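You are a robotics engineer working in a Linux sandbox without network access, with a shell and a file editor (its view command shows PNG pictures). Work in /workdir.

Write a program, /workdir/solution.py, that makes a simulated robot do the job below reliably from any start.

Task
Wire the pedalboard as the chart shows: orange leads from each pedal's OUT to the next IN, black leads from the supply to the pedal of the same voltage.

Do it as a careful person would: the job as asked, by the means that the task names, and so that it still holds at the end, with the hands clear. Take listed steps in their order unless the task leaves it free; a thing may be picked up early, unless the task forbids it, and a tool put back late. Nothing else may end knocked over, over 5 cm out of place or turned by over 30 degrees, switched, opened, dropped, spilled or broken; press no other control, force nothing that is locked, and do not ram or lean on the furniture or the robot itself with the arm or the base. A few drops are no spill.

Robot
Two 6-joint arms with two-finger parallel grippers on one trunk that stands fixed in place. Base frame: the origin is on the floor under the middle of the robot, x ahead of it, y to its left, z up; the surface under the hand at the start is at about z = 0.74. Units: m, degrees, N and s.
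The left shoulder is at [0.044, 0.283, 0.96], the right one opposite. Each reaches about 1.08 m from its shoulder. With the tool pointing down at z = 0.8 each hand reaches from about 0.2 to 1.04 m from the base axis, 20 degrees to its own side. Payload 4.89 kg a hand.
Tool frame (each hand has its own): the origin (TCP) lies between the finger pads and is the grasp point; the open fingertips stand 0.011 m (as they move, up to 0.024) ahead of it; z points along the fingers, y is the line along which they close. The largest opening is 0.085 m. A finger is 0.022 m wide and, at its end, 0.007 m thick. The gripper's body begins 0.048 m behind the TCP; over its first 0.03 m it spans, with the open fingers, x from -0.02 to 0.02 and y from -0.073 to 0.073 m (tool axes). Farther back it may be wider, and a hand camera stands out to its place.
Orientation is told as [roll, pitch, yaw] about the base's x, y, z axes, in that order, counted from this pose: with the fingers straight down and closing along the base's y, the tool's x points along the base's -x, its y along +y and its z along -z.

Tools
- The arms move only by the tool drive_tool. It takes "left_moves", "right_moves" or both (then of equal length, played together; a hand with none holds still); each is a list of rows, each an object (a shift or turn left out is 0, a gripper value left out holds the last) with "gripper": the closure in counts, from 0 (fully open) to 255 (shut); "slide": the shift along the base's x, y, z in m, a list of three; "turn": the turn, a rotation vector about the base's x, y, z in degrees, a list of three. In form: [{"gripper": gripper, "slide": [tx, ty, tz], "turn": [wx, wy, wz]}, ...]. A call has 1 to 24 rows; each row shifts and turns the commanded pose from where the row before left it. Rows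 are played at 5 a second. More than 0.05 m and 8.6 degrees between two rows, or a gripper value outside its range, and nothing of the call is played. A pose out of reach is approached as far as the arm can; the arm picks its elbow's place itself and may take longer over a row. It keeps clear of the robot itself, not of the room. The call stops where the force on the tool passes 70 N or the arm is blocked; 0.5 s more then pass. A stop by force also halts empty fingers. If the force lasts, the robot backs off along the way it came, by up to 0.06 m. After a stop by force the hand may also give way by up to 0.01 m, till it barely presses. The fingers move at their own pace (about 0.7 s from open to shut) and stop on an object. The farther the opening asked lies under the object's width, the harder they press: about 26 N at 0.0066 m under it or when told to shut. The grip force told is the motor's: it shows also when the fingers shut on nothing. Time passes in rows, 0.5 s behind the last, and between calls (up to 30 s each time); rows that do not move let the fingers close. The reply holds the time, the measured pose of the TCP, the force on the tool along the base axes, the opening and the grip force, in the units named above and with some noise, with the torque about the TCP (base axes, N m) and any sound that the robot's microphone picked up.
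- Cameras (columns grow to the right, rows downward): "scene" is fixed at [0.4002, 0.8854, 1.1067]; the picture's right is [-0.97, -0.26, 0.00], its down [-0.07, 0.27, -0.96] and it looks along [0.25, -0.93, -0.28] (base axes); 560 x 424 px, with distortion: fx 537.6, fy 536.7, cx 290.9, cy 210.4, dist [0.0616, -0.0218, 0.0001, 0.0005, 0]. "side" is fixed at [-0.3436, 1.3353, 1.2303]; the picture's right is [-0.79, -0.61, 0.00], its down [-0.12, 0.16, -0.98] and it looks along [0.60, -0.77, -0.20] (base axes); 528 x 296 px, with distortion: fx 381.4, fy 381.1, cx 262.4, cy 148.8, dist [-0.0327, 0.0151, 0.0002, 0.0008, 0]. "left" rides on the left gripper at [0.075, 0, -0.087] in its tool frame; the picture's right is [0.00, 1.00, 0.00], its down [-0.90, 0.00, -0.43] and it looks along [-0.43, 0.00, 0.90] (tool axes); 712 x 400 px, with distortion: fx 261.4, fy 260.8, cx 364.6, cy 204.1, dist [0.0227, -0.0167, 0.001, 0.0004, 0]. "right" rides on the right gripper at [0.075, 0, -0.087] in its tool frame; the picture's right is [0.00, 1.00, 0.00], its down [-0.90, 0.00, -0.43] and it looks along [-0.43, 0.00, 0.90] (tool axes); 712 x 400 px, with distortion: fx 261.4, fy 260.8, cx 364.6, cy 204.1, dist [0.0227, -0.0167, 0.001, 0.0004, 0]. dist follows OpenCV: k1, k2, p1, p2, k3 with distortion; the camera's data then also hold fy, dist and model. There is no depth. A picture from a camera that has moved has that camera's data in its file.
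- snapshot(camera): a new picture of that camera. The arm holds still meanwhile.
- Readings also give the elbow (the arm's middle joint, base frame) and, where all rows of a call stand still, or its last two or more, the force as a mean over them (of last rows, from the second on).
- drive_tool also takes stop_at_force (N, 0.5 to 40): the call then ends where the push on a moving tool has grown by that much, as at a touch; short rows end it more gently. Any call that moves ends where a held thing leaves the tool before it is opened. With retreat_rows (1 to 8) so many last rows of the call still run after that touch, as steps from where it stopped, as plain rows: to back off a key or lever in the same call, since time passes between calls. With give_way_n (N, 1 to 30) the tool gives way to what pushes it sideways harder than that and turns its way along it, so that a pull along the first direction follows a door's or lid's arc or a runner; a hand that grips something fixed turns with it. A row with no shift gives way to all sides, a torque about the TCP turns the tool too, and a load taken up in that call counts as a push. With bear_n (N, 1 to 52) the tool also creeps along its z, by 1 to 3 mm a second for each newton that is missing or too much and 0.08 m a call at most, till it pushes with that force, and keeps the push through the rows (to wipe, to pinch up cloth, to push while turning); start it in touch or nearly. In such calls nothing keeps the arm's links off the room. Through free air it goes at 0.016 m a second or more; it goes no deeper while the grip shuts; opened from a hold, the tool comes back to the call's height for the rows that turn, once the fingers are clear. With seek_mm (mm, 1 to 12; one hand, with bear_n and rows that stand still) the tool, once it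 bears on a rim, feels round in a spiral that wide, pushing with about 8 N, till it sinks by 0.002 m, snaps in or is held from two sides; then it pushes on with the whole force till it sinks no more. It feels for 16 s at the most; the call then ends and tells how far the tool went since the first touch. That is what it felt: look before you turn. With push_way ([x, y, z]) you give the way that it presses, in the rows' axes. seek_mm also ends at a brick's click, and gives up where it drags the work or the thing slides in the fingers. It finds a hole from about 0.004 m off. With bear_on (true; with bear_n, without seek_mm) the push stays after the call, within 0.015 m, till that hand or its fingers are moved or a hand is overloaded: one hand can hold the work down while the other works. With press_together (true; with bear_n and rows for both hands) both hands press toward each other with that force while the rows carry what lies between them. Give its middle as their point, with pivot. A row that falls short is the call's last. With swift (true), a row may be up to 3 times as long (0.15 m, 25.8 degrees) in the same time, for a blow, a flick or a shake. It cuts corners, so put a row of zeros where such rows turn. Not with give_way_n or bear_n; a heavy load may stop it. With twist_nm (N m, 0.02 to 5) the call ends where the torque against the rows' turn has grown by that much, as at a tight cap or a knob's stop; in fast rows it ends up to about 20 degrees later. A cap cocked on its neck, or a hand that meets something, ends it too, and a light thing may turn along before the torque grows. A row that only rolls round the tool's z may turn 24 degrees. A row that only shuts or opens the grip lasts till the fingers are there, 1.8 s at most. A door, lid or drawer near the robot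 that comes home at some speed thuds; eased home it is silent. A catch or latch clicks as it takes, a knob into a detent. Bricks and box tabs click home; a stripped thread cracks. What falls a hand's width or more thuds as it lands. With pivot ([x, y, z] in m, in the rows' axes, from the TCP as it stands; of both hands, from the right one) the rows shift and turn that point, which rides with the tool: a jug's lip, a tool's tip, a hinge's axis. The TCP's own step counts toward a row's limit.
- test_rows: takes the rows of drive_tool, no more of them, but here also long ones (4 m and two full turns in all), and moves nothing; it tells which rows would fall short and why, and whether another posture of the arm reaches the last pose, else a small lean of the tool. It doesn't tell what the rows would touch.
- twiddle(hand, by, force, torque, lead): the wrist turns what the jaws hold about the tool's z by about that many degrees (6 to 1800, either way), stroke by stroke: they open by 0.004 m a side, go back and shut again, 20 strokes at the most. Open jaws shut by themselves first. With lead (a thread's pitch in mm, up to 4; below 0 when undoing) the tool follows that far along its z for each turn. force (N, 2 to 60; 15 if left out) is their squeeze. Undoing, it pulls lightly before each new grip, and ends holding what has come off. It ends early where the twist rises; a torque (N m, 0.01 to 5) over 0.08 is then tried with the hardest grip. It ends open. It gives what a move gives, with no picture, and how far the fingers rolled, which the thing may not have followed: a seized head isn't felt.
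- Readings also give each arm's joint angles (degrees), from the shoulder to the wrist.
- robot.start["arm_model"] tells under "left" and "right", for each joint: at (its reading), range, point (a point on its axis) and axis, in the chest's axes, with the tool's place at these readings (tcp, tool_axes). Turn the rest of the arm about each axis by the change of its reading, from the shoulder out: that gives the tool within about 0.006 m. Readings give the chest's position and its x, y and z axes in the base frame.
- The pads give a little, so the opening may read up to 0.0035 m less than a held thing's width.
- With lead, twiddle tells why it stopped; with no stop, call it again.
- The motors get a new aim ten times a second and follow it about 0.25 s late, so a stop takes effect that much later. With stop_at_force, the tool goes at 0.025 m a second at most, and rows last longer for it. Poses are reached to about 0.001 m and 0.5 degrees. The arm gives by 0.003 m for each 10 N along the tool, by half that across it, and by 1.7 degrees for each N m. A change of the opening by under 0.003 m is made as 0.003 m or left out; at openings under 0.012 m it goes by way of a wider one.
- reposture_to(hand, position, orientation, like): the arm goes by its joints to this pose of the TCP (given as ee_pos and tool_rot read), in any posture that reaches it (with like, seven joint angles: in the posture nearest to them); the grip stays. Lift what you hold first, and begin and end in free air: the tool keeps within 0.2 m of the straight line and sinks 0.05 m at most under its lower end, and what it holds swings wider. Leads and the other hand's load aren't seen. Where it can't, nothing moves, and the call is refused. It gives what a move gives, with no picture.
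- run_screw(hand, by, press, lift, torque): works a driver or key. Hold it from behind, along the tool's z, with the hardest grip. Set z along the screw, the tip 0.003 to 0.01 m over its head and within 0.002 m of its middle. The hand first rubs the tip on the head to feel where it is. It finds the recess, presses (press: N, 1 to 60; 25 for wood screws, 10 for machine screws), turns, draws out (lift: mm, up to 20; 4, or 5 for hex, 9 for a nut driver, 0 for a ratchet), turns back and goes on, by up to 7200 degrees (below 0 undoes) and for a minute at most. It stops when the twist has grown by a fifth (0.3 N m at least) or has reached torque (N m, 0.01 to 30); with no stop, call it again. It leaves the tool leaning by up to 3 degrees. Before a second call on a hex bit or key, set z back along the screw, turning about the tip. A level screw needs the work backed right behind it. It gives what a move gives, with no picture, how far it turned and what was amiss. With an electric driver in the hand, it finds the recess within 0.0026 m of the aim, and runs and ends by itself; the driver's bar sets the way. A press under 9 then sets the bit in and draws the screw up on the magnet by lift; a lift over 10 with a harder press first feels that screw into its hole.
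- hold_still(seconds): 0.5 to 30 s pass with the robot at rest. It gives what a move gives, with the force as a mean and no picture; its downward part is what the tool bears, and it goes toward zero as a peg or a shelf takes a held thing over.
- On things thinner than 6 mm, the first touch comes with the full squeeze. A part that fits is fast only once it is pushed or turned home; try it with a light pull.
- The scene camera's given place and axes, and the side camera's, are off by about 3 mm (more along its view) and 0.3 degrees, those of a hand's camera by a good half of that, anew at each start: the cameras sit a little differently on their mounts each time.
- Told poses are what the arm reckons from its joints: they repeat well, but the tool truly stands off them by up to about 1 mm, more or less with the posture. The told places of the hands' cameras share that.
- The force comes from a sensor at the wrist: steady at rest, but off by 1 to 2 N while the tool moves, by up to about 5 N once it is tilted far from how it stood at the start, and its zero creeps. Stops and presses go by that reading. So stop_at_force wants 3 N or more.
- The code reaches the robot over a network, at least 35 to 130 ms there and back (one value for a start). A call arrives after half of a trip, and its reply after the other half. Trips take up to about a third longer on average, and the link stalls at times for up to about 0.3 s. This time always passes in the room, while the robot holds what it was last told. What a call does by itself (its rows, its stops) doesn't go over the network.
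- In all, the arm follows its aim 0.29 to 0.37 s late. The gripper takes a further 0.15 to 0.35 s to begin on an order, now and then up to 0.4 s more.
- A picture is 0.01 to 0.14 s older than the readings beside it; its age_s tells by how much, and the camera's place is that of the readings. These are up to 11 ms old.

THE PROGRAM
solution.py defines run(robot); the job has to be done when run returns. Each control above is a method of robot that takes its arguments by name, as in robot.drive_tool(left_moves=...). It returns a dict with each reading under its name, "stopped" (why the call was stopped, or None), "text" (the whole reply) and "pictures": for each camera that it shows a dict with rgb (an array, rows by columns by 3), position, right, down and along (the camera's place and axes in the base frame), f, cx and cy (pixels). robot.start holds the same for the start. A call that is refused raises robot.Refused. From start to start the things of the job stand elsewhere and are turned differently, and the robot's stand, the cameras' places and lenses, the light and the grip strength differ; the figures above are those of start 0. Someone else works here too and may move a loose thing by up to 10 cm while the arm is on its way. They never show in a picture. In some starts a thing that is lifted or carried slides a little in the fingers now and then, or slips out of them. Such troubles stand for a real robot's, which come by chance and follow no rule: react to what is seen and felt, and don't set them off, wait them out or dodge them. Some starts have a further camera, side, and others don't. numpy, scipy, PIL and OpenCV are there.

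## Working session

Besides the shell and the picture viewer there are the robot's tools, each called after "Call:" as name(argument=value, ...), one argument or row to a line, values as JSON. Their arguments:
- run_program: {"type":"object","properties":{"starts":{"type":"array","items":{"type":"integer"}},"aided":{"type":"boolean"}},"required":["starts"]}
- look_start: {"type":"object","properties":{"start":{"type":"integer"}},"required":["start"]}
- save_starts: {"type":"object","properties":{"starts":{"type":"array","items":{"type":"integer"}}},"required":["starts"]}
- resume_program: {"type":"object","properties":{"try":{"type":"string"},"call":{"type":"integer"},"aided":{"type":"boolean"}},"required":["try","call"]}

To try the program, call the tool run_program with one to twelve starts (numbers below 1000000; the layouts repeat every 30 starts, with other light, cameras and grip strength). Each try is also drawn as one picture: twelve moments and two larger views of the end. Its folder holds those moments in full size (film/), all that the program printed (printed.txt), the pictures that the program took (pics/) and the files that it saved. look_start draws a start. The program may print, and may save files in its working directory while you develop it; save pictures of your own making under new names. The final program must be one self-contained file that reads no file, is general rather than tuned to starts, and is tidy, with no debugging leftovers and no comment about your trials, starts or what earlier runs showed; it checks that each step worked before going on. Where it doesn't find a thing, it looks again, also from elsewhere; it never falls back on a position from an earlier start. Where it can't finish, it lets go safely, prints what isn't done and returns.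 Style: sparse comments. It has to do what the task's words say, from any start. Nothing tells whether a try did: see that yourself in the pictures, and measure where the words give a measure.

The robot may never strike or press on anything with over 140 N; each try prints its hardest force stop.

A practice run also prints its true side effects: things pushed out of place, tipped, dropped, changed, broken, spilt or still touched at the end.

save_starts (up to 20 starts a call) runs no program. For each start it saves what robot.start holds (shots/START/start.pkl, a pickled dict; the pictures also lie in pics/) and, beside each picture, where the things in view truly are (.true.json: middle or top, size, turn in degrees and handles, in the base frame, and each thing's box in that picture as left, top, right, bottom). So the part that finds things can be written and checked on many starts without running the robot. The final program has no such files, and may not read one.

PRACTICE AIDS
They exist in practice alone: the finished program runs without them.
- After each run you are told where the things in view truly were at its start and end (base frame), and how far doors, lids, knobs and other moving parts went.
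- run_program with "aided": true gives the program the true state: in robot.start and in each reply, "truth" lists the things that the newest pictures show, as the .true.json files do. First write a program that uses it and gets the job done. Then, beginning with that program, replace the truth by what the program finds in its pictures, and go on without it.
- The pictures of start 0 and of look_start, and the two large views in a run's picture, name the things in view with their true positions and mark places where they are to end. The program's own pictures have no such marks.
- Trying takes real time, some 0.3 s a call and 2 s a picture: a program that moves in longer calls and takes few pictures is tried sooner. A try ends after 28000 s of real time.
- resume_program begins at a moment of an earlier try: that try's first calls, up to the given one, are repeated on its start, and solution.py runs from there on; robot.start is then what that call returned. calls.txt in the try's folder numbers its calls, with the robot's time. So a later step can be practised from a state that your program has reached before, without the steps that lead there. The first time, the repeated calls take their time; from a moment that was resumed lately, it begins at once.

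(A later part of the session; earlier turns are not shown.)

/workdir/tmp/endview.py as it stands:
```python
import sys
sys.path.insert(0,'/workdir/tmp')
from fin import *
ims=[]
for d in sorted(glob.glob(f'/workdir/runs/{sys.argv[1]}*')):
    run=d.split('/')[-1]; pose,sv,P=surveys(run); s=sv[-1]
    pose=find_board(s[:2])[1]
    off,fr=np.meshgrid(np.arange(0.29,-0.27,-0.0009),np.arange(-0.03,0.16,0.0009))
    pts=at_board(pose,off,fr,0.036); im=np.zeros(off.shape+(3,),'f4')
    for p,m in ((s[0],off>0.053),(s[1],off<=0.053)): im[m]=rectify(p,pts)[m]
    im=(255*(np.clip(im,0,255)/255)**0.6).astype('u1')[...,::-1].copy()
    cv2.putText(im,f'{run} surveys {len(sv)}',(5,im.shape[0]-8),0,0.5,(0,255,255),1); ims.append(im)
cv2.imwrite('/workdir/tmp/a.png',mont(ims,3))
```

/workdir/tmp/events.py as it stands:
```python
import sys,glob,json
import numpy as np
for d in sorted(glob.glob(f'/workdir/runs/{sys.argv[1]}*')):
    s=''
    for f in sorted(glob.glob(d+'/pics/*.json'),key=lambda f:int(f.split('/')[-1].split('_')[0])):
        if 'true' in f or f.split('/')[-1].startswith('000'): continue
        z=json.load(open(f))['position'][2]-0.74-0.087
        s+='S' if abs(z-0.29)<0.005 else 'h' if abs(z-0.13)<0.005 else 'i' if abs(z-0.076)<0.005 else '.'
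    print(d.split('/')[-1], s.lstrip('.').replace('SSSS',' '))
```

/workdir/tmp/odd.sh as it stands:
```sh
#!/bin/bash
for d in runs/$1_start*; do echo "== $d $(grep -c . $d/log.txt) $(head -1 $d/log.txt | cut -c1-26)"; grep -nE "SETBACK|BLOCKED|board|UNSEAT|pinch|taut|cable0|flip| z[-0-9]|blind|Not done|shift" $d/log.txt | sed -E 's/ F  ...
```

Call:
run_program(
  starts=[1227,1201,1228,1223,1209,1222,1257,1234,1246,1212,1236,1250],
)

```text
start 1227: the program ran to its end; ended at 1216 s after 615 calls; force stops 0; side effects: none; picture: runs/045_start1227/film.png
truly, at the start (base frame, m): patch lead middle [0.731, 0.283, 0.743]; patch plug middle [0.704, 0.388, 0.747], turned 28.0 degrees; patch plug middle [0.744, 0.403, 0.747], turned 32.0 degrees; patch lead middle [0.677, -0.03, 0.743]; patch plug middle [0.659, 0.087, 0.747], turned 7.0 degrees; patch plug middle [0.701, 0.086, 0.747], turned 129.0 degrees; patch lead middle [0.645, -0.241, 0.743]; patch plug middle [0.646, -0.122, 0.747], turned 1.0 degrees; patch plug middle [0.688, -0.13, 0.747], turned 165.0 degrees; power lead middle [0.498, 0.22, 0.743]; power plug middle [0.464, 0.324, 0.746], turned 33.0 degrees; power plug middle [0.506, 0.329, 0.746], turned 13.0 degrees; power lead middle [0.583, -0.058, 0.743]; power plug middle [0.55, 0.045, 0.746], turned 33.0 degrees; power plug middle [0.591, 0.05, 0.746], turned 13.0 degrees; power lead middle [0.452, -0.166, 0.743]
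truly, at the end (base frame, m): patch lead middle [0.635, 0.182, 0.759]; patch plug middle [0.743, 0.173, 0.776], turned 86.0 degrees; patch plug middle [0.742, 0.129, 0.776], turned 85.0 degrees; patch lead middle [0.63, -0.006, 0.759]; patch plug middle [0.741, 0.067, 0.776], turned -89.0 degrees; patch plug middle [0.739, -0.083, 0.776], turned 86.0 degrees; patch lead middle [0.621, -0.176, 0.76]; patch plug middle [0.737, -0.145, 0.776], turned 87.0 degrees; patch plug middle [0.736, -0.214, 0.776], turned 88.0 degrees; power lead middle [0.678, 0.105, 0.767]; power plug middle [0.737, 0.204, 0.776], turned 89.0 degrees; power plug middle [0.733, 0.023, 0.776], turned -91.0 degrees; power lead middle [0.632, 0.029, 0.759]; power plug middle [0.733, 0.098, 0.776], turned -91.0 degrees; power plug middle [0.732, -0.039, 0.776], turned -90.0 degrees; power lead middle [0.713, -0.022, 0.788]

start 1201: the program ran to its end; ended at 1335 s after 656 calls; force stops 0; side effects: none; picture: runs/045_start1201/film.png
truly, at the start (base frame, m): patch lead middle [0.685, 0.163, 0.744]; patch plug middle [0.682, 0.226, 0.747], turned 52.0 degrees; patch plug middle [0.715, 0.252, 0.747], turned 43.0 degrees; patch lead middle [0.566, -0.146, 0.743]; patch plug middle [0.554, -0.028, 0.747], turned 3.0 degrees; patch plug middle [0.596, -0.031, 0.747], turned 139.0 degrees; patch lead middle [0.572, -0.389, 0.743]; patch plug middle [0.554, -0.272, 0.747], turned 6.0 degrees; patch plug middle [0.596, -0.273, 0.747], turned 142.0 degrees; power lead middle [0.438, 0.113, 0.743]; power plug middle [0.39, 0.21, 0.746], turned 42.0 degrees; power plug middle [0.431, 0.221, 0.746], turned 21.0 degrees; power lead middle [0.531, -0.249, 0.743]; power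 plug middle [0.453, -0.173, 0.746], turned 51.0 degrees; power plug middle [0.488, -0.149, 0.746], turned 40.0 degrees; power lead middle [0.477, -0.421, 0.743]
truly, at the end (base frame, m): patch lead middle [0.579, 0.07, 0.762]; patch plug middle [0.638, 0.033, 0.776], turned 87.0 degrees; patch plug middle [0.637, -0.011, 0.776], turned 87.0 degrees; patch lead middle [0.524, -0.148, 0.76]; patch plug middle [0.636, -0.073, 0.776], turned -91.0 degrees; patch plug middle [0.632, -0.223, 0.776], turned -62.0 degrees; patch lead middle [0.514, -0.315, 0.759]; patch plug middle [0.63, -0.285, 0.776], turned 88.0 degrees; patch plug middle [0.628, -0.354, 0.776], turned 87.0 degrees; power lead middle [0.578, -0.034, 0.768]; power plug middle [0.632, 0.064, 0.776], turned 84.0 degrees; power plug middle [0.627, -0.117, 0.776], turned -93.0 degrees; power lead middle [0.527, -0.115, 0.763]; power plug middle [0.629, -0.042, 0.776], turned 87.0 degrees; power plug middle [0.625, -0.178, 0.776], turned -92.0 degrees; power lead middle [0.544, -0.167, 0.765]

start 1228: the program ran to its end; ended at 1470 s after 720 calls; force stops 0; side effects: none; picture: runs/045_start1228/film.png
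truly, at the start (base frame, m): patch lead middle [0.768, 0.297, 0.743]; patch plug middle [0.743, 0.408, 0.747], turned 16.0 degrees; patch plug middle [0.784, 0.416, 0.747], turned 28.0 degrees; patch lead middle [0.724, -0.017, 0.743]; patch plug middle [0.709, 0.101, 0.747], turned 5.0 degrees; patch plug middle [0.751, 0.099, 0.747], turned 141.0 degrees; patch lead middle [0.754, -0.324, 0.743]; patch plug middle [0.717, -0.211, 0.747], turned 16.0 degrees; patch plug middle [0.759, -0.205, 0.747], turned 154.0 degrees; power lead middle [0.598, 0.234, 0.742]; power plug middle [0.51, 0.302, 0.746], turned -171.0 degrees; power plug middle [0.545, 0.326, 0.746], turned 37.0 degrees; power lead middle [0.637, 0.046, 0.743]; power plug middle [0.625, 0.154, 0.746], turned 9.0 degrees; power plug middle [0.667, 0.151, 0.746], turned 44.0 degrees; power lead middle [0.644, -0.206, 0.743]
truly, at the end (base frame, m): patch lead middle [0.677, 0.213, 0.759]; patch plug middle [0.789, 0.218, 0.776], turned -87.0 degrees; patch plug middle [0.79, 0.174, 0.776], turned 88.0 degrees; patch lead middle [0.682, 0.036, 0.759]; patch plug middle [0.791, 0.112, 0.776], turned 87.0 degrees; patch plug middle [0.793, -0.038, 0.776], turned 89.0 degrees; patch lead middle [0.68, -0.138, 0.76]; patch plug middle [0.794, -0.1, 0.776], turned -88.0 degrees; patch plug middle [0.796, -0.169, 0.776], turned -53.0 degrees; power lead middle [0.701, 0.173, 0.772]; power plug middle [0.781, 0.248, 0.776], turned -71.0 degrees; power plug middle [0.784, 0.068, 0.776], turned 88.0 degrees; power lead middle [0.686, 0.066, 0.757]; power plug middle [0.783, 0.143, 0.776], turned -90.0 degrees; power plug middle [0.785, 0.006, 0.776], turned -89.0 degrees; power lead middle [0.683, -0.015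, 0.756]

start 1223: the program ran to its end; ended at 1119 s after 550 calls; force stops 0; side effects: none; picture: runs/045_start1223/film.png
truly, at the start (base frame, m): patch lead middle [0.617, 0.171, 0.743]; patch plug middle [0.632, 0.278, 0.747], turned 4.0 degrees; patch plug middle [0.674, 0.276, 0.747], turned 16.0 degrees; patch lead middle [0.604, -0.156, 0.743]; patch plug middle [0.56, -0.046, 0.747], turned -175.0 degrees; patch plug middle [0.602, -0.037, 0.747], turned -170.0 degrees; patch lead middle [0.566, -0.369, 0.743]; patch plug middle [0.546, -0.252, 0.747], turned 8.0 degrees; patch plug middle [0.588, -0.252, 0.747], turned 143.0 degrees; power lead middle [0.458, 0.053, 0.743]; power plug middle [0.463, 0.162, 0.746], turned 13.0 degrees; power plug middle [0.504, 0.152, 0.746], turned -8.0 degrees; power lead middle [0.46, -0.207, 0.742]; power plug middle [0.447, -0.099, 0.746], turned 126.0 degrees; power plug middle [0.48, -0.124, 0.746], turned -33.0 degrees; power lead middle [0.428, -0.288, 0.743]
truly, at the end (base frame, m): patch lead middle [0.53, 0.109, 0.759]; patch plug middle [0.637, 0.101, 0.776], turned 86.0 degrees; patch plug middle [0.637, 0.057, 0.776], turned -40.0 degrees; patch lead middle [0.527, -0.092, 0.763]; patch plug middle [0.636, -0.005, 0.776], turned -90.0 degrees; patch plug middle [0.634, -0.155, 0.776], turned -90.0 degrees; patch lead middle [0.518, -0.249, 0.759]; patch plug middle [0.633, -0.217, 0.776], turned -84.0 degrees; patch plug middle [0.632, -0.286, 0.776], turned 87.0 degrees; power lead middle [0.533, 0.04, 0.762]; power plug middle [0.63, 0.132, 0.776], turned -92.0 degrees; power plug middle [0.628, -0.049, 0.776], turned -102.0 degrees; power lead middle [0.533,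 -0.065, 0.763]; power plug middle [0.629, 0.026, 0.776], turned 93.0 degrees; power plug middle [0.627, -0.111, 0.776], turned -31.0 degrees; power lead middle [0.524, -0.13, 0.759]

start 1209: the program ran to its end; ended at 1112 s after 528 calls; force stops 0; side effects: none; picture: runs/045_start1209/film.png
truly, at the start (base frame, m): patch lead middle [0.666, 0.144, 0.743]; patch plug middle [0.707, 0.255, 0.747], turned -27.0 degrees; patch plug middle [0.743, 0.234, 0.747], turned -28.0 degrees; patch lead middle [0.624, -0.13, 0.743]; patch plug middle [0.604, -0.013, 0.747], turned 11.0 degrees; patch plug middle [0.646, -0.013, 0.747], turned 141.0 degrees; patch lead middle [0.638, -0.365, 0.743]; patch plug middle [0.593, -0.255, 0.747], turned 21.0 degrees; patch plug middle [0.634, -0.246, 0.747], turned 155.0 degrees; power lead middle [0.515, 0.093, 0.742]; power plug middle [0.462, 0.166, 0.746], turned 25.0 degrees; power plug middle [0.504, 0.171, 0.746], turned 12.0 degrees; power lead middle [0.571, -0.058, 0.742]; power plug middle [0.526, 0.034, 0.746], turned 169.0 degrees; power plug middle [0.563, 0.053, 0.746], turned 40.0 degrees; power lead middle [0.417, -0.244, 0.743]
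truly, at the end (base frame, m): patch lead middle [0.585, 0.015, 0.761]; patch plug middle [0.688, 0.066, 0.776], turned -90.0 degrees; patch plug middle [0.688, 0.022, 0.776], turned 90.0 degrees; patch lead middle [0.579, -0.116, 0.759]; patch plug middle [0.688, -0.04, 0.776], turned -88.0 degrees; patch plug middle [0.689, -0.19, 0.776], turned -79.0 degrees; patch lead middle [0.574, -0.286, 0.76]; patch plug middle [0.689, -0.252, 0.776], turned 85.0 degrees; patch plug middle [0.689, -0.321, 0.776], turned 89.0 degrees; power lead middle [0.593, -0.008, 0.766]; power plug middle [0.681, 0.097, 0.776], turned -90.0 degrees; power plug middle [0.681, -0.084, 0.776], turned -89.0 degrees; power lead middle [0.581, -0.074, 0.763]; power plug middle [0.681, -0.01, 0.776], turned -92.0 degrees; power plug middle [0.682, -0.146, 0.776], turned -91.0 degrees; power lead middle [0.587, -0.171, 0.76]

start 1222: the program ran to its end; ended at 1065 s after 528 calls; force stops 0; side effects: none; picture: runs/045_start1222/film.png
truly, at the start (base frame, m): patch lead middle [0.677, 0.111, 0.743]; patch plug middle [0.603, 0.203, 0.747], turned 168.0 degrees; patch plug middle [0.639, 0.223, 0.747], turned 43.0 degrees; patch lead middle [0.606, -0.201, 0.743]; patch plug middle [0.595, -0.081, 0.747], turned -8.0 degrees; patch plug middle [0.636, -0.091, 0.747], turned 35.0 degrees; patch lead middle [0.623, -0.412, 0.744]; patch plug middle [0.602, -0.295, 0.747], turned 178.0 degrees; patch plug middle [0.646, -0.295, 0.747], turned 178.0 degrees; power lead middle [0.541, 0.228, 0.743]; power plug middle [0.54, 0.337, 0.746], turned 14.0 degrees; power plug middle [0.581, 0.329, 0.746], turned -5.0 degrees; power lead middle [0.522, -0.055, 0.743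]; power plug middle [0.558, 0.048, 0.746], turned -4.0 degrees; power plug middle [0.594, 0.027, 0.746], turned -24.0 degrees; power lead middle [0.566, -0.355, 0.743]
truly, at the end (base frame, m): patch lead middle [0.583, 0.054, 0.766]; patch plug middle [0.688, 0.102, 0.776], turned -89.0 degrees; patch plug middle [0.689, 0.058, 0.776], turned 92.0 degrees; patch lead middle [0.583, -0.089, 0.759]; patch plug middle [0.69, -0.004, 0.776], turned -87.0 degrees; patch plug middle [0.694, -0.154, 0.776], turned 76.0 degrees; patch lead middle [0.581, -0.253, 0.76]; patch plug middle [0.696, -0.216, 0.776], turned -79.0 degrees; patch plug middle [0.697, -0.285, 0.776], turned 90.0 degrees; power lead middle [0.586, 0.037, 0.763]; power plug middle [0.684, -0.049, 0.776], turned -82.0 degrees; power plug middle [0.68, 0.132, 0.776], turned 89.0 degrees; power lead middle [0.583, -0.048, 0.76]; power plug middle [0.682, 0.026, 0.776], turned -93.0 degrees; power plug middle [0.686, -0.11, 0.776], turned 97.0 degrees; power lead middle [0.59, -0.136, 0.763]

start 1257: the program ran to its end; ended at 1297 s after 644 calls; force stops 0; side effects: none; picture: runs/045_start1257/film.png
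truly, at the start (base frame, m): patch lead middle [0.731, 0.283, 0.743]; patch plug middle [0.704, 0.388, 0.747], turned 28.0 degrees; patch plug middle [0.744, 0.403, 0.747], turned 32.0 degrees; patch lead middle [0.677, -0.03, 0.743]; patch plug middle [0.659, 0.087, 0.747], turned 7.0 degrees; patch plug middle [0.701, 0.086, 0.747], turned 129.0 degrees; patch lead middle [0.645, -0.241, 0.743]; patch plug middle [0.646, -0.122, 0.747], turned 1.0 degrees; patch plug middle [0.688, -0.13, 0.747], turned 165.0 degrees; power lead middle [0.498, 0.22, 0.743]; power plug middle [0.464, 0.324, 0.746], turned 33.0 degrees; power plug middle [0.506, 0.329, 0.746], turned 13.0 degrees; power lead middle [0.583, -0.058, 0.743]; power plug middle [0.55, 0.045, 0.746], turned 33.0 degrees; power plug middle [0.591, 0.05, 0.746], turned 13.0 degrees; power lead middle [0.452, -0.166, 0.743]
truly, at the end (base frame, m): patch lead middle [0.636, 0.182, 0.759]; patch plug middle [0.743, 0.173, 0.776], turned 87.0 degrees; patch plug middle [0.743, 0.129, 0.776], turned -88.0 degrees; patch lead middle [0.63, -0.006, 0.759]; patch plug middle [0.742, 0.067, 0.776], turned -90.0 degrees; patch plug middle [0.738, -0.083, 0.776], turned -90.0 degrees; patch lead middle [0.622, -0.175, 0.76]; patch plug middle [0.738, -0.145, 0.776], turned 88.0 degrees; patch plug middle [0.737, -0.214, 0.776], turned 88.0 degrees; power lead middle [0.633, 0.029, 0.759]; power plug middle [0.735, 0.098, 0.776], turned -93.0 degrees; power plug middle [0.733, -0.039, 0.776], turned 85.0 degrees; power lead middle [0.629, -0.06, 0.761]; power plug middle [0.733, -0.008, 0.776], turned -90.0 degrees; power plug middle [0.731, -0.114, 0.776], turned -89.0 degrees; power lead middle [0.639,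 0.116, 0.762]

start 1234: the program ran to its end; ended at 1046 s after 540 calls; force stops 0; side effects: none; picture: runs/045_start1234/film.png
truly, at the start (base frame, m): patch lead middle [0.746, 0.256, 0.743]; patch plug middle [0.675, 0.351, 0.747], turned 34.0 degrees; patch plug middle [0.713, 0.37, 0.747], turned -155.0 degrees; patch lead middle [0.648, -0.039, 0.743]; patch plug middle [0.597, 0.068, 0.747], turned 23.0 degrees; patch plug middle [0.638, 0.08, 0.747], turned 159.0 degrees; patch lead middle [0.635, -0.354, 0.743]; patch plug middle [0.597, -0.241, 0.747], turned 16.0 degrees; patch plug middle [0.639, -0.235, 0.747], turned 155.0 degrees; power lead middle [0.56, 0.284, 0.743]; power plug middle [0.537, 0.39, 0.746], turned 27.0 degrees; power plug middle [0.579, 0.391, 0.746], turned 7.0 degrees; power lead middle [0.47, -0.029, 0.743]; power plug middle [0.488, 0.078, 0.746], turned 6.0 degrees; power plug middle [0.527, 0.064, 0.746], turned -15.0 degrees; power lead middle [0.474, -0.245, 0.743]
truly, at the end (base frame, m): patch lead middle [0.608, 0.164, 0.761]; patch plug middle [0.715, 0.157, 0.776], turned 85.0 degrees; patch plug middle [0.711, 0.114, 0.776], turned -93.0 degrees; patch lead middle [0.591, -0.014, 0.759]; patch plug middle [0.706, 0.052, 0.776], turned -93.0 degrees; patch plug middle [0.694, -0.098, 0.776], turned 51.0 degrees; patch lead middle [0.572, -0.184, 0.76]; patch plug middle [0.689, -0.16, 0.776], turned -94.0 degrees; patch plug middle [0.684, -0.228, 0.776], turned 84.0 degrees; power lead middle [0.628, 0.089, 0.773]; power plug middle [0.696, 0.008, 0.776], turned -95.0 degrees; power plug middle [0.71, 0.189, 0.776], turned -94.0 degrees; power lead middle [0.595, 0.02,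 0.76]; power plug middle [0.702, 0.083, 0.776], turned -94.0 degrees; power plug middle [0.691, -0.053, 0.776], turned 84.0 degrees; power lead middle [0.594, -0.069, 0.76]

start 1246: the program ran to its end; ended at 1157 s after 565 calls; force stops 0; side effects: none; picture: runs/045_start1246/film.png
truly, at the start (base frame, m): patch lead middle [0.641, 0.208, 0.745]; patch plug middle [0.656, 0.312, 0.747], turned 24.0 degrees; patch plug middle [0.698, 0.312, 0.747], turned 8.0 degrees; patch lead middle [0.615, -0.176, 0.743]; patch plug middle [0.589, -0.06, 0.747], turned 11.0 degrees; patch plug middle [0.632, -0.058, 0.747], turned 144.0 degrees; patch lead middle [0.616, -0.389, 0.743]; patch plug middle [0.592, -0.273, 0.747], turned 11.0 degrees; patch plug middle [0.633, -0.272, 0.747], turned 47.0 degrees; power lead middle [0.602, 0.233, 0.743]; power plug middle [0.528, 0.312, 0.746], turned 50.0 degrees; power plug middle [0.563, 0.334, 0.746], turned 47.0 degrees; power lead middle [0.531, -0.068, 0.743]; power plug middle [0.555, 0.038, 0.746], turned -3.0 degrees; power plug middle [0.593, 0.021, 0.746], turned -8.0 degrees; power lead middle [0.55, -0.391, 0.743]
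truly, at the end (base frame, m): patch lead middle [0.565, 0.159, 0.76]; patch plug middle [0.669, 0.152, 0.776], turned 89.0 degrees; patch plug middle [0.671, 0.108, 0.776], turned -85.0 degrees; patch lead middle [0.566, -0.033, 0.759]; patch plug middle [0.673, 0.046, 0.776], turned -84.0 degrees; patch plug middle [0.678, -0.104, 0.776], turned -65.0 degrees; patch lead middle [0.566, -0.205, 0.76]; patch plug middle [0.68, -0.166, 0.776], turned -87.0 degrees; patch plug middle [0.682, -0.235, 0.776], turned -84.0 degrees; power lead middle [0.593, 0.069, 0.774]; power plug middle [0.667, 0.001, 0.776], turned -94.0 degrees; power plug middle [0.661, 0.182, 0.776], turned 92.0 degrees; power lead middle [0.566, -0.001, 0.76]; power plug middle [0.665, 0.076, 0.776], turned -87.0 degrees; power plug middle [0.67, -0.061, 0.776], turned 91.0 degrees; power lead middle [0.585, -0.079, 0.757]

start 1212: the program ran to its end; ended at 1052 s after 527 calls; force stops 0; side effects: none; picture: runs/045_start1212/film.png
truly, at the start (base frame, m): patch lead middle [0.633, 0.106, 0.744]; patch plug middle [0.606, 0.222, 0.747], turned -177.0 degrees; patch plug middle [0.648, 0.225, 0.747], turned -177.0 degrees; patch lead middle [0.609, -0.13, 0.743]; patch plug middle [0.597, -0.011, 0.747], turned 5.0 degrees; patch plug middle [0.639, -0.014, 0.747], turned 137.0 degrees; patch lead middle [0.612, -0.343, 0.743]; patch plug middle [0.598, -0.225, 0.747], turned 92.0 degrees; patch plug middle [0.64, -0.228, 0.747], turned 164.0 degrees; power lead middle [0.593, 0.152, 0.743]; power plug middle [0.521, 0.233, 0.746], turned 48.0 degrees; power plug middle [0.557, 0.255, 0.746], turned 63.0 degrees; power lead middle [0.504, -0.118, 0.743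]; power plug middle [0.477, -0.013, 0.746], turned 30.0 degrees; power plug middle [0.519, -0.011, 0.746], turned 9.0 degrees; power lead middle [0.539, -0.364, 0.743]
truly, at the end (base frame, m): patch lead middle [0.567, 0.058, 0.76]; patch plug middle [0.683, 0.078, 0.776], turned -91.0 degrees; patch plug middle [0.682, 0.034, 0.776], turned 76.0 degrees; patch lead middle [0.567, -0.099, 0.759]; patch plug middle [0.68, -0.028, 0.776], turned 85.0 degrees; patch plug middle [0.674, -0.178, 0.776], turned 87.0 degrees; patch lead middle [0.556, -0.269, 0.76]; patch plug middle [0.672, -0.24, 0.776], turned 68.0 degrees; patch plug middle [0.669, -0.309, 0.776], turned 86.0 degrees; power lead middle [0.603, 0.004, 0.769]; power plug middle [0.671, -0.072, 0.776], turned -90.0 degrees; power plug middle [0.677, 0.109, 0.776], turned 61.0 degrees; power lead middle [0.569, -0.065, 0.761]; power plug middle [0.673, 0.003, 0.776], turned -84.0 degrees; power plug middle [0.669, -0.134, 0.776], turned 86.0 degrees; power lead middle [0.564, -0.154, 0.759]

start 1236: the program ran to its end; ended at 1223 s after 591 calls; force stops 0; side effects: none; picture: runs/045_start1236/film.png
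truly, at the start (base frame, m): patch lead middle [0.745, 0.209, 0.743]; patch plug middle [0.714, 0.324, 0.747], turned 171.0 degrees; patch plug middle [0.756, 0.327, 0.747], turned 173.0 degrees; patch lead middle [0.671, -0.16, 0.743]; patch plug middle [0.653, -0.048, 0.747], turned 14.0 degrees; patch plug middle [0.695, -0.048, 0.747], turned 83.0 degrees; patch lead middle [0.671, -0.35, 0.745]; patch plug middle [0.655, -0.232, 0.747], turned -122.0 degrees; patch plug middle [0.697, -0.234, 0.747], turned 38.0 degrees; power lead middle [0.595, 0.198, 0.743]; power plug middle [0.545, 0.295, 0.746], turned 43.0 degrees; power plug middle [0.585, 0.306, 0.746], turned 22.0 degrees; power lead middle [0.608, -0.064, 0.743]; power plug middle [0.567, 0.037, 0.746], turned 38.0 degrees; power plug middle [0.608, 0.045, 0.746], turned 28.0 degrees; power lead middle [0.643, -0.341, 0.742]
truly, at the end (base frame, m): patch lead middle [0.633, 0.108, 0.755]; patch plug middle [0.744, 0.138, 0.776], turned -93.0 degrees; patch plug middle [0.742, 0.094, 0.776], turned 87.0 degrees; patch lead middle [0.626, -0.036, 0.758]; patch plug middle [0.738, 0.032, 0.776], turned -83.0 degrees; patch plug middle [0.73, -0.118, 0.776], turned 84.0 degrees; patch lead middle [0.61, -0.207, 0.76]; patch plug middle [0.727, -0.18, 0.776], turned 80.0 degrees; patch plug middle [0.723, -0.249, 0.776], turned 85.0 degrees; power lead middle [0.638, 0.082, 0.759]; power plug middle [0.739, 0.169, 0.776], turned -97.0 degrees; power plug middle [0.729, -0.012, 0.776], turned -100.0 degrees; power lead middle [0.628, -0.003, 0.759]; power plug middle [0.733, 0.063, 0.776], turned -89.0 degrees; power plug middle [0.726, -0.074, 0.776], turned 84.0 degrees; power lead middle [0.621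, -0.093, 0.758]

start 1250: the program ran to its end; ended at 1156 s after 549 calls; force stops 0; side effects: none; picture: runs/045_start1250/film.png
truly, at the start (base frame, m): patch lead middle [0.707, 0.271, 0.743]; patch plug middle [0.667, 0.366, 0.747], turned 46.0 degrees; patch plug middle [0.702, 0.39, 0.747], turned 46.0 degrees; patch lead middle [0.671, -0.075, 0.743]; patch plug middle [0.641, 0.016, 0.747], turned 39.0 degrees; patch plug middle [0.681, 0.029, 0.747], turned 25.0 degrees; patch lead middle [0.646, -0.246, 0.743]; patch plug middle [0.643, -0.127, 0.747], turned 62.0 degrees; patch plug middle [0.685, -0.134, 0.747], turned 39.0 degrees; power lead middle [0.495, 0.235, 0.743]; power plug middle [0.489, 0.343, 0.746], turned 18.0 degrees; power plug middle [0.53, 0.337, 0.746], turned -2.0 degrees; power lead middle [0.618, 0.042, 0.742]; power plug middle [0.6, 0.141, 0.746], turned 166.0 degrees; power plug middle [0.641, 0.152, 0.746], turned 18.0 degrees; power lead middle [0.514, -0.174, 0.743]
truly, at the end (base frame, m): patch lead middle [0.622, 0.226, 0.759]; patch plug middle [0.724, 0.208, 0.776], turned 87.0 degrees; patch plug middle [0.723, 0.164, 0.776], turned -58.0 degrees; patch lead middle [0.625, 0.045, 0.756]; patch plug middle [0.721, 0.101, 0.776], turned 77.0 degrees; patch plug middle [0.718, -0.048, 0.776], turned 85.0 degrees; patch lead middle [0.602, -0.142, 0.76]; patch plug middle [0.717, -0.11, 0.776], turned 86.0 degrees; patch plug middle [0.716, -0.179, 0.776], turned 88.0 degrees; power lead middle [0.636, 0.139, 0.773]; power plug middle [0.713, 0.058, 0.776], turned -93.0 degrees; power plug middle [0.717, 0.239, 0.776], turned -94.0 degrees; power lead middle [0.614, 0.073, 0.759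]; power plug middle [0.715, 0.133, 0.776], turned -69.0 degrees; power plug middle [0.712, -0.004, 0.776], turned -80.0 degrees; power lead middle [0.609, -0.026, 0.758]
```

```bash
cd /workdir && tmp/odd.sh 045 300; grep -l ValueError runs/045*/log.txt; cat runs/045*/printed.txt | head; python3 tmp/endview.py 045; python3 tmp/events.py 045 | tail -30
```

```text
== runs/045_start1201 30 [ 0.6373 -0.1475 -0.0292] 
7:spread crossed l@37,-4,129 c0.0 pinch [28. -1.] F1
15:park SETBACK something lies where the fingers would close
21:blind first r@3,33,104 c0.0 | 1.2,0.2,0.6 [-1.2, -0.0] in 6:-6 10:11 max 11
22:second 0.000 l@-11,32,-170 c1.1 cable0.04 w1.5 -> [ 1. 26.]
24:first -0.031 [-2. 34.] SETBACK something lies where the fingers would close
25:park r@-2,14,70 c1.2 cable0.05 w2.9 -> [-1. 35.] taut
26:first -0.031 [-2. 34.] SETBACK something lies where the fingers would close
27:park r@-5,18,85 c1.3 cable0.09 w2.9 -> [-2. 33.]
== runs/045_start1209 22 [ 0.6863 -0.1187  0.0273] 
8:spread l@36,-2,60 c0.0 pinch [22. 2.] F1board [ 6.2 3. -6.4] 0.99
11:second 0.181 l@23,5,-46 c1.4 cable0.15 w3.6 -> [19. 23.]
== runs/045_start1212 22 [ 0.6822 -0.1039 -0.0321] 
== runs/045_start1222 22 [ 0.6967 -0.0787  0.0202] 
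17:second -0.206 r@-26,20,-90 c0.0 | 0.4,0.6,0.9 [0.4, 1.6] in 14:-4 34:12 max 18 F [-7.2 1.3 -0.9] at [ 0. -0.9]board [ 0.9 -0.3 1.1] 0.97
== runs/045_start1223 23 [ 0.6396 -0.079  -0.0121] 
4:park SETBACK something lies where the fingers would close
10:spread l@35,1,89 c0.0 pinch [26. 1.] F1
== runs/045_start1227 27 [ 0.745  -0.0083 -0.0174] 
7:spread l@39,4,111 c0.0 pinch [22. 1.] F1
16:first -0.106 [-6. 33.] SETBACK something lies where the fingers would close
17:park r@-18,32,65 c1.4 cable0.13 w2.7 -> [-26. 32.]
18:park r@-23,32,78 c1.3 cable0.10 w2.7 -> [-29. 35.]
19:blind first r@-17,35,101 c0.3 | 2.5,1.6,-6.3 [-0.0, -0.8] in 1:1 10:9 max 12
20:second 0.000 SETBACK something lies where the fingers would close
21:second 0.000 l@-23,31,177 c1.2 cable0.05 w2.4 -> [ 1. 24.]
22:second 0.000 l@1,24,-144 c1.1 cable0.04 w2.4 -> [ 0. 24.]
23:second 0.000 l@0,23,-162 c1.1 cable0.04 w2.4 -> [ 0. 24.]
== runs/045_start1228 34 [0.797  0.0356 0.0209] [0.
7:spread l@36,5,103 c0.0 pinch [19. 1.] F1
10:park SETBACK something lies where the fingers would close
11:park l@11,12,67 c1.3 cable0.10 w2.4 -> [12. 36.]
18:first -0.106 [-14. 33.] SETBACK something lies where the fingers would close
19:park r@-22,22,48 c1.1 cable0.04 w2.1 -> [-23. 32.]
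22:park l@7,33,88 c1.2 cable0.05 z2 w2.7 -> [-4. 33.]
23:park l@ c0.3 [ 0.2 2.1 10.8] 0.0021 SETBACK the fingers could not close
24:blind first r@-6,33,133 c1.3 cable0.08 z2 w0.0 -> [-15. 26.]
25:park r@-9,25,111 c1.3 cable0.10 w2.4 -> [-17. 32.]
28:second 0.106 l@-7,31,125 c0.0 flip -> [ 4. 27.]
31:first 0.031 [10. 27.] SETBACK something lies where the fingers would close
32:park r@-10,20,16 c1.3 cable0.10 w1.5 -> [-14. 36.]
== runs/045_start1234 21 [ 0.6939 -0.0292 -0.035 ] 
8:spread l@37,3,118 c0.0 pinch [28. -7.] F1board [ 10.3 3.7 -10.5] 0.99
10:first 0.137 [33. 14.] l@29,16,-2 c0.0 | 1.3,0.0,0.6 [-0.0, -1.2] in 1:1 1:4 1:7 3:1 4:2 32:13 max 20 F [-5.2 0.3 -3.6] at [2.5 0.1]board [ 1.8 0.3 -1.7] 0.98
== runs/045_start1236 25 [ 0.7323 -0.0477 -0.023 ] 
9:spread l@36,2,97 c0.0 pinch [28. 2.] F1board [ 7.8 3.9 -8.4] 0.98
24:park l@30,39,78 c1.2 cable0.06 w2.3 -> [25. 34.]
25:park l@26,35,83 c1.2 cable0.05 w2.0 -> [15. 34.]
== runs/045_start1246 24 [ 0.6809 -0.0297  0.0354] 
9:spread l@33,1,89 c0.0 pinch [27. 2.] F1
== runs/045_start1250 23 [ 0.7237  0.0265 -0.018 ] 
9:spread l@33,6,126 c0.0 pinch [19. 1.] F1
16:spread r@-22,7,62 c1.1 cable0.05 w3.5
== runs/045_start1257 29 [ 0.7457 -0.0072 -0.022 ] 
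6:spread l@39,5,111 c0.0 pinch [22. 2.] F1
9:park SETBACK something lies where the fingers would close
10:park l@17,23,54 c1.2 cable0.05 w3.0 -> [17. 36.]
17:first -0.106 [-6. 33.] SETBACK something lies where the fingers would close
18:park r@-18,32,65 c1.4 cable0.13 w2.2 -> [-26. 32.]
19:park r@-28,32,86 c1.4 cable0.14 w3.0 -> [-33. 29.]
20:blind first r@-30,29,86 c1.3 cable0.11 w2.2 -> [-27. 28.]
23:park r@-25,29,89 c1.3 cable0.09 z2 w1.9 -> [-31. 33.]
24:park r@-29,33,75 c1.2 cable0.07 w1.9 -> [-36. 36.]
25:blind first r@-33,36,79 c1.1 cable0.04 w1.9 -> [-1. 28.]
26:park l@10,25,69 c1.4 cable0.14 w2.2 -> [ 2. 35.]
045_start1201  h h h h h h h hi hi h hi hi h h hi hi h h hi h hi h h h h hi hi hi hi 
045_start1209  h h h h h h hi h hi h hi hi h hi hi hi hi hi hi hi hi 
045_start1212  h h h h h h h hi hi h hi hi h hi hi hi hi hi hi hi hi 
045_start1222  h h h h h h h hi hi h hi hi h hi hi hi hi hi hi hi hi 
045_start1223  h h h h h h h h hi hi h hi hi h hi hi hi hi hi hi hi hi 
045_start1227  h h h h h hi hi h hi hi h hi hi h h h hi h h h h hi hi hi hi hi 
045_start1228  h h h h h hi hi h h h hi hi h hi hi h h hi hi h h h h h hi h hi h h h h hi hi 
045_start1234  h h h h h h SShi hi h hi hi h hi hi hi hi hi hi hi hi 
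045_start1236  h h h h h h h SShi hi h hi hi h h hi hi hi hi hi hi h h hi hi 
045_start1246  h h h h h h h hi hi h hi hi h hi hi hi hi hi hi h h hi hi 
045_start1250  h h h h h h h hi hi h hi hi h h hi hi hi hi hi hi hi hi 
045_start1257  h h h h hi hi h h h hi hi h hi hi h h h h hi hi h h h h hi hi hi hi 
```

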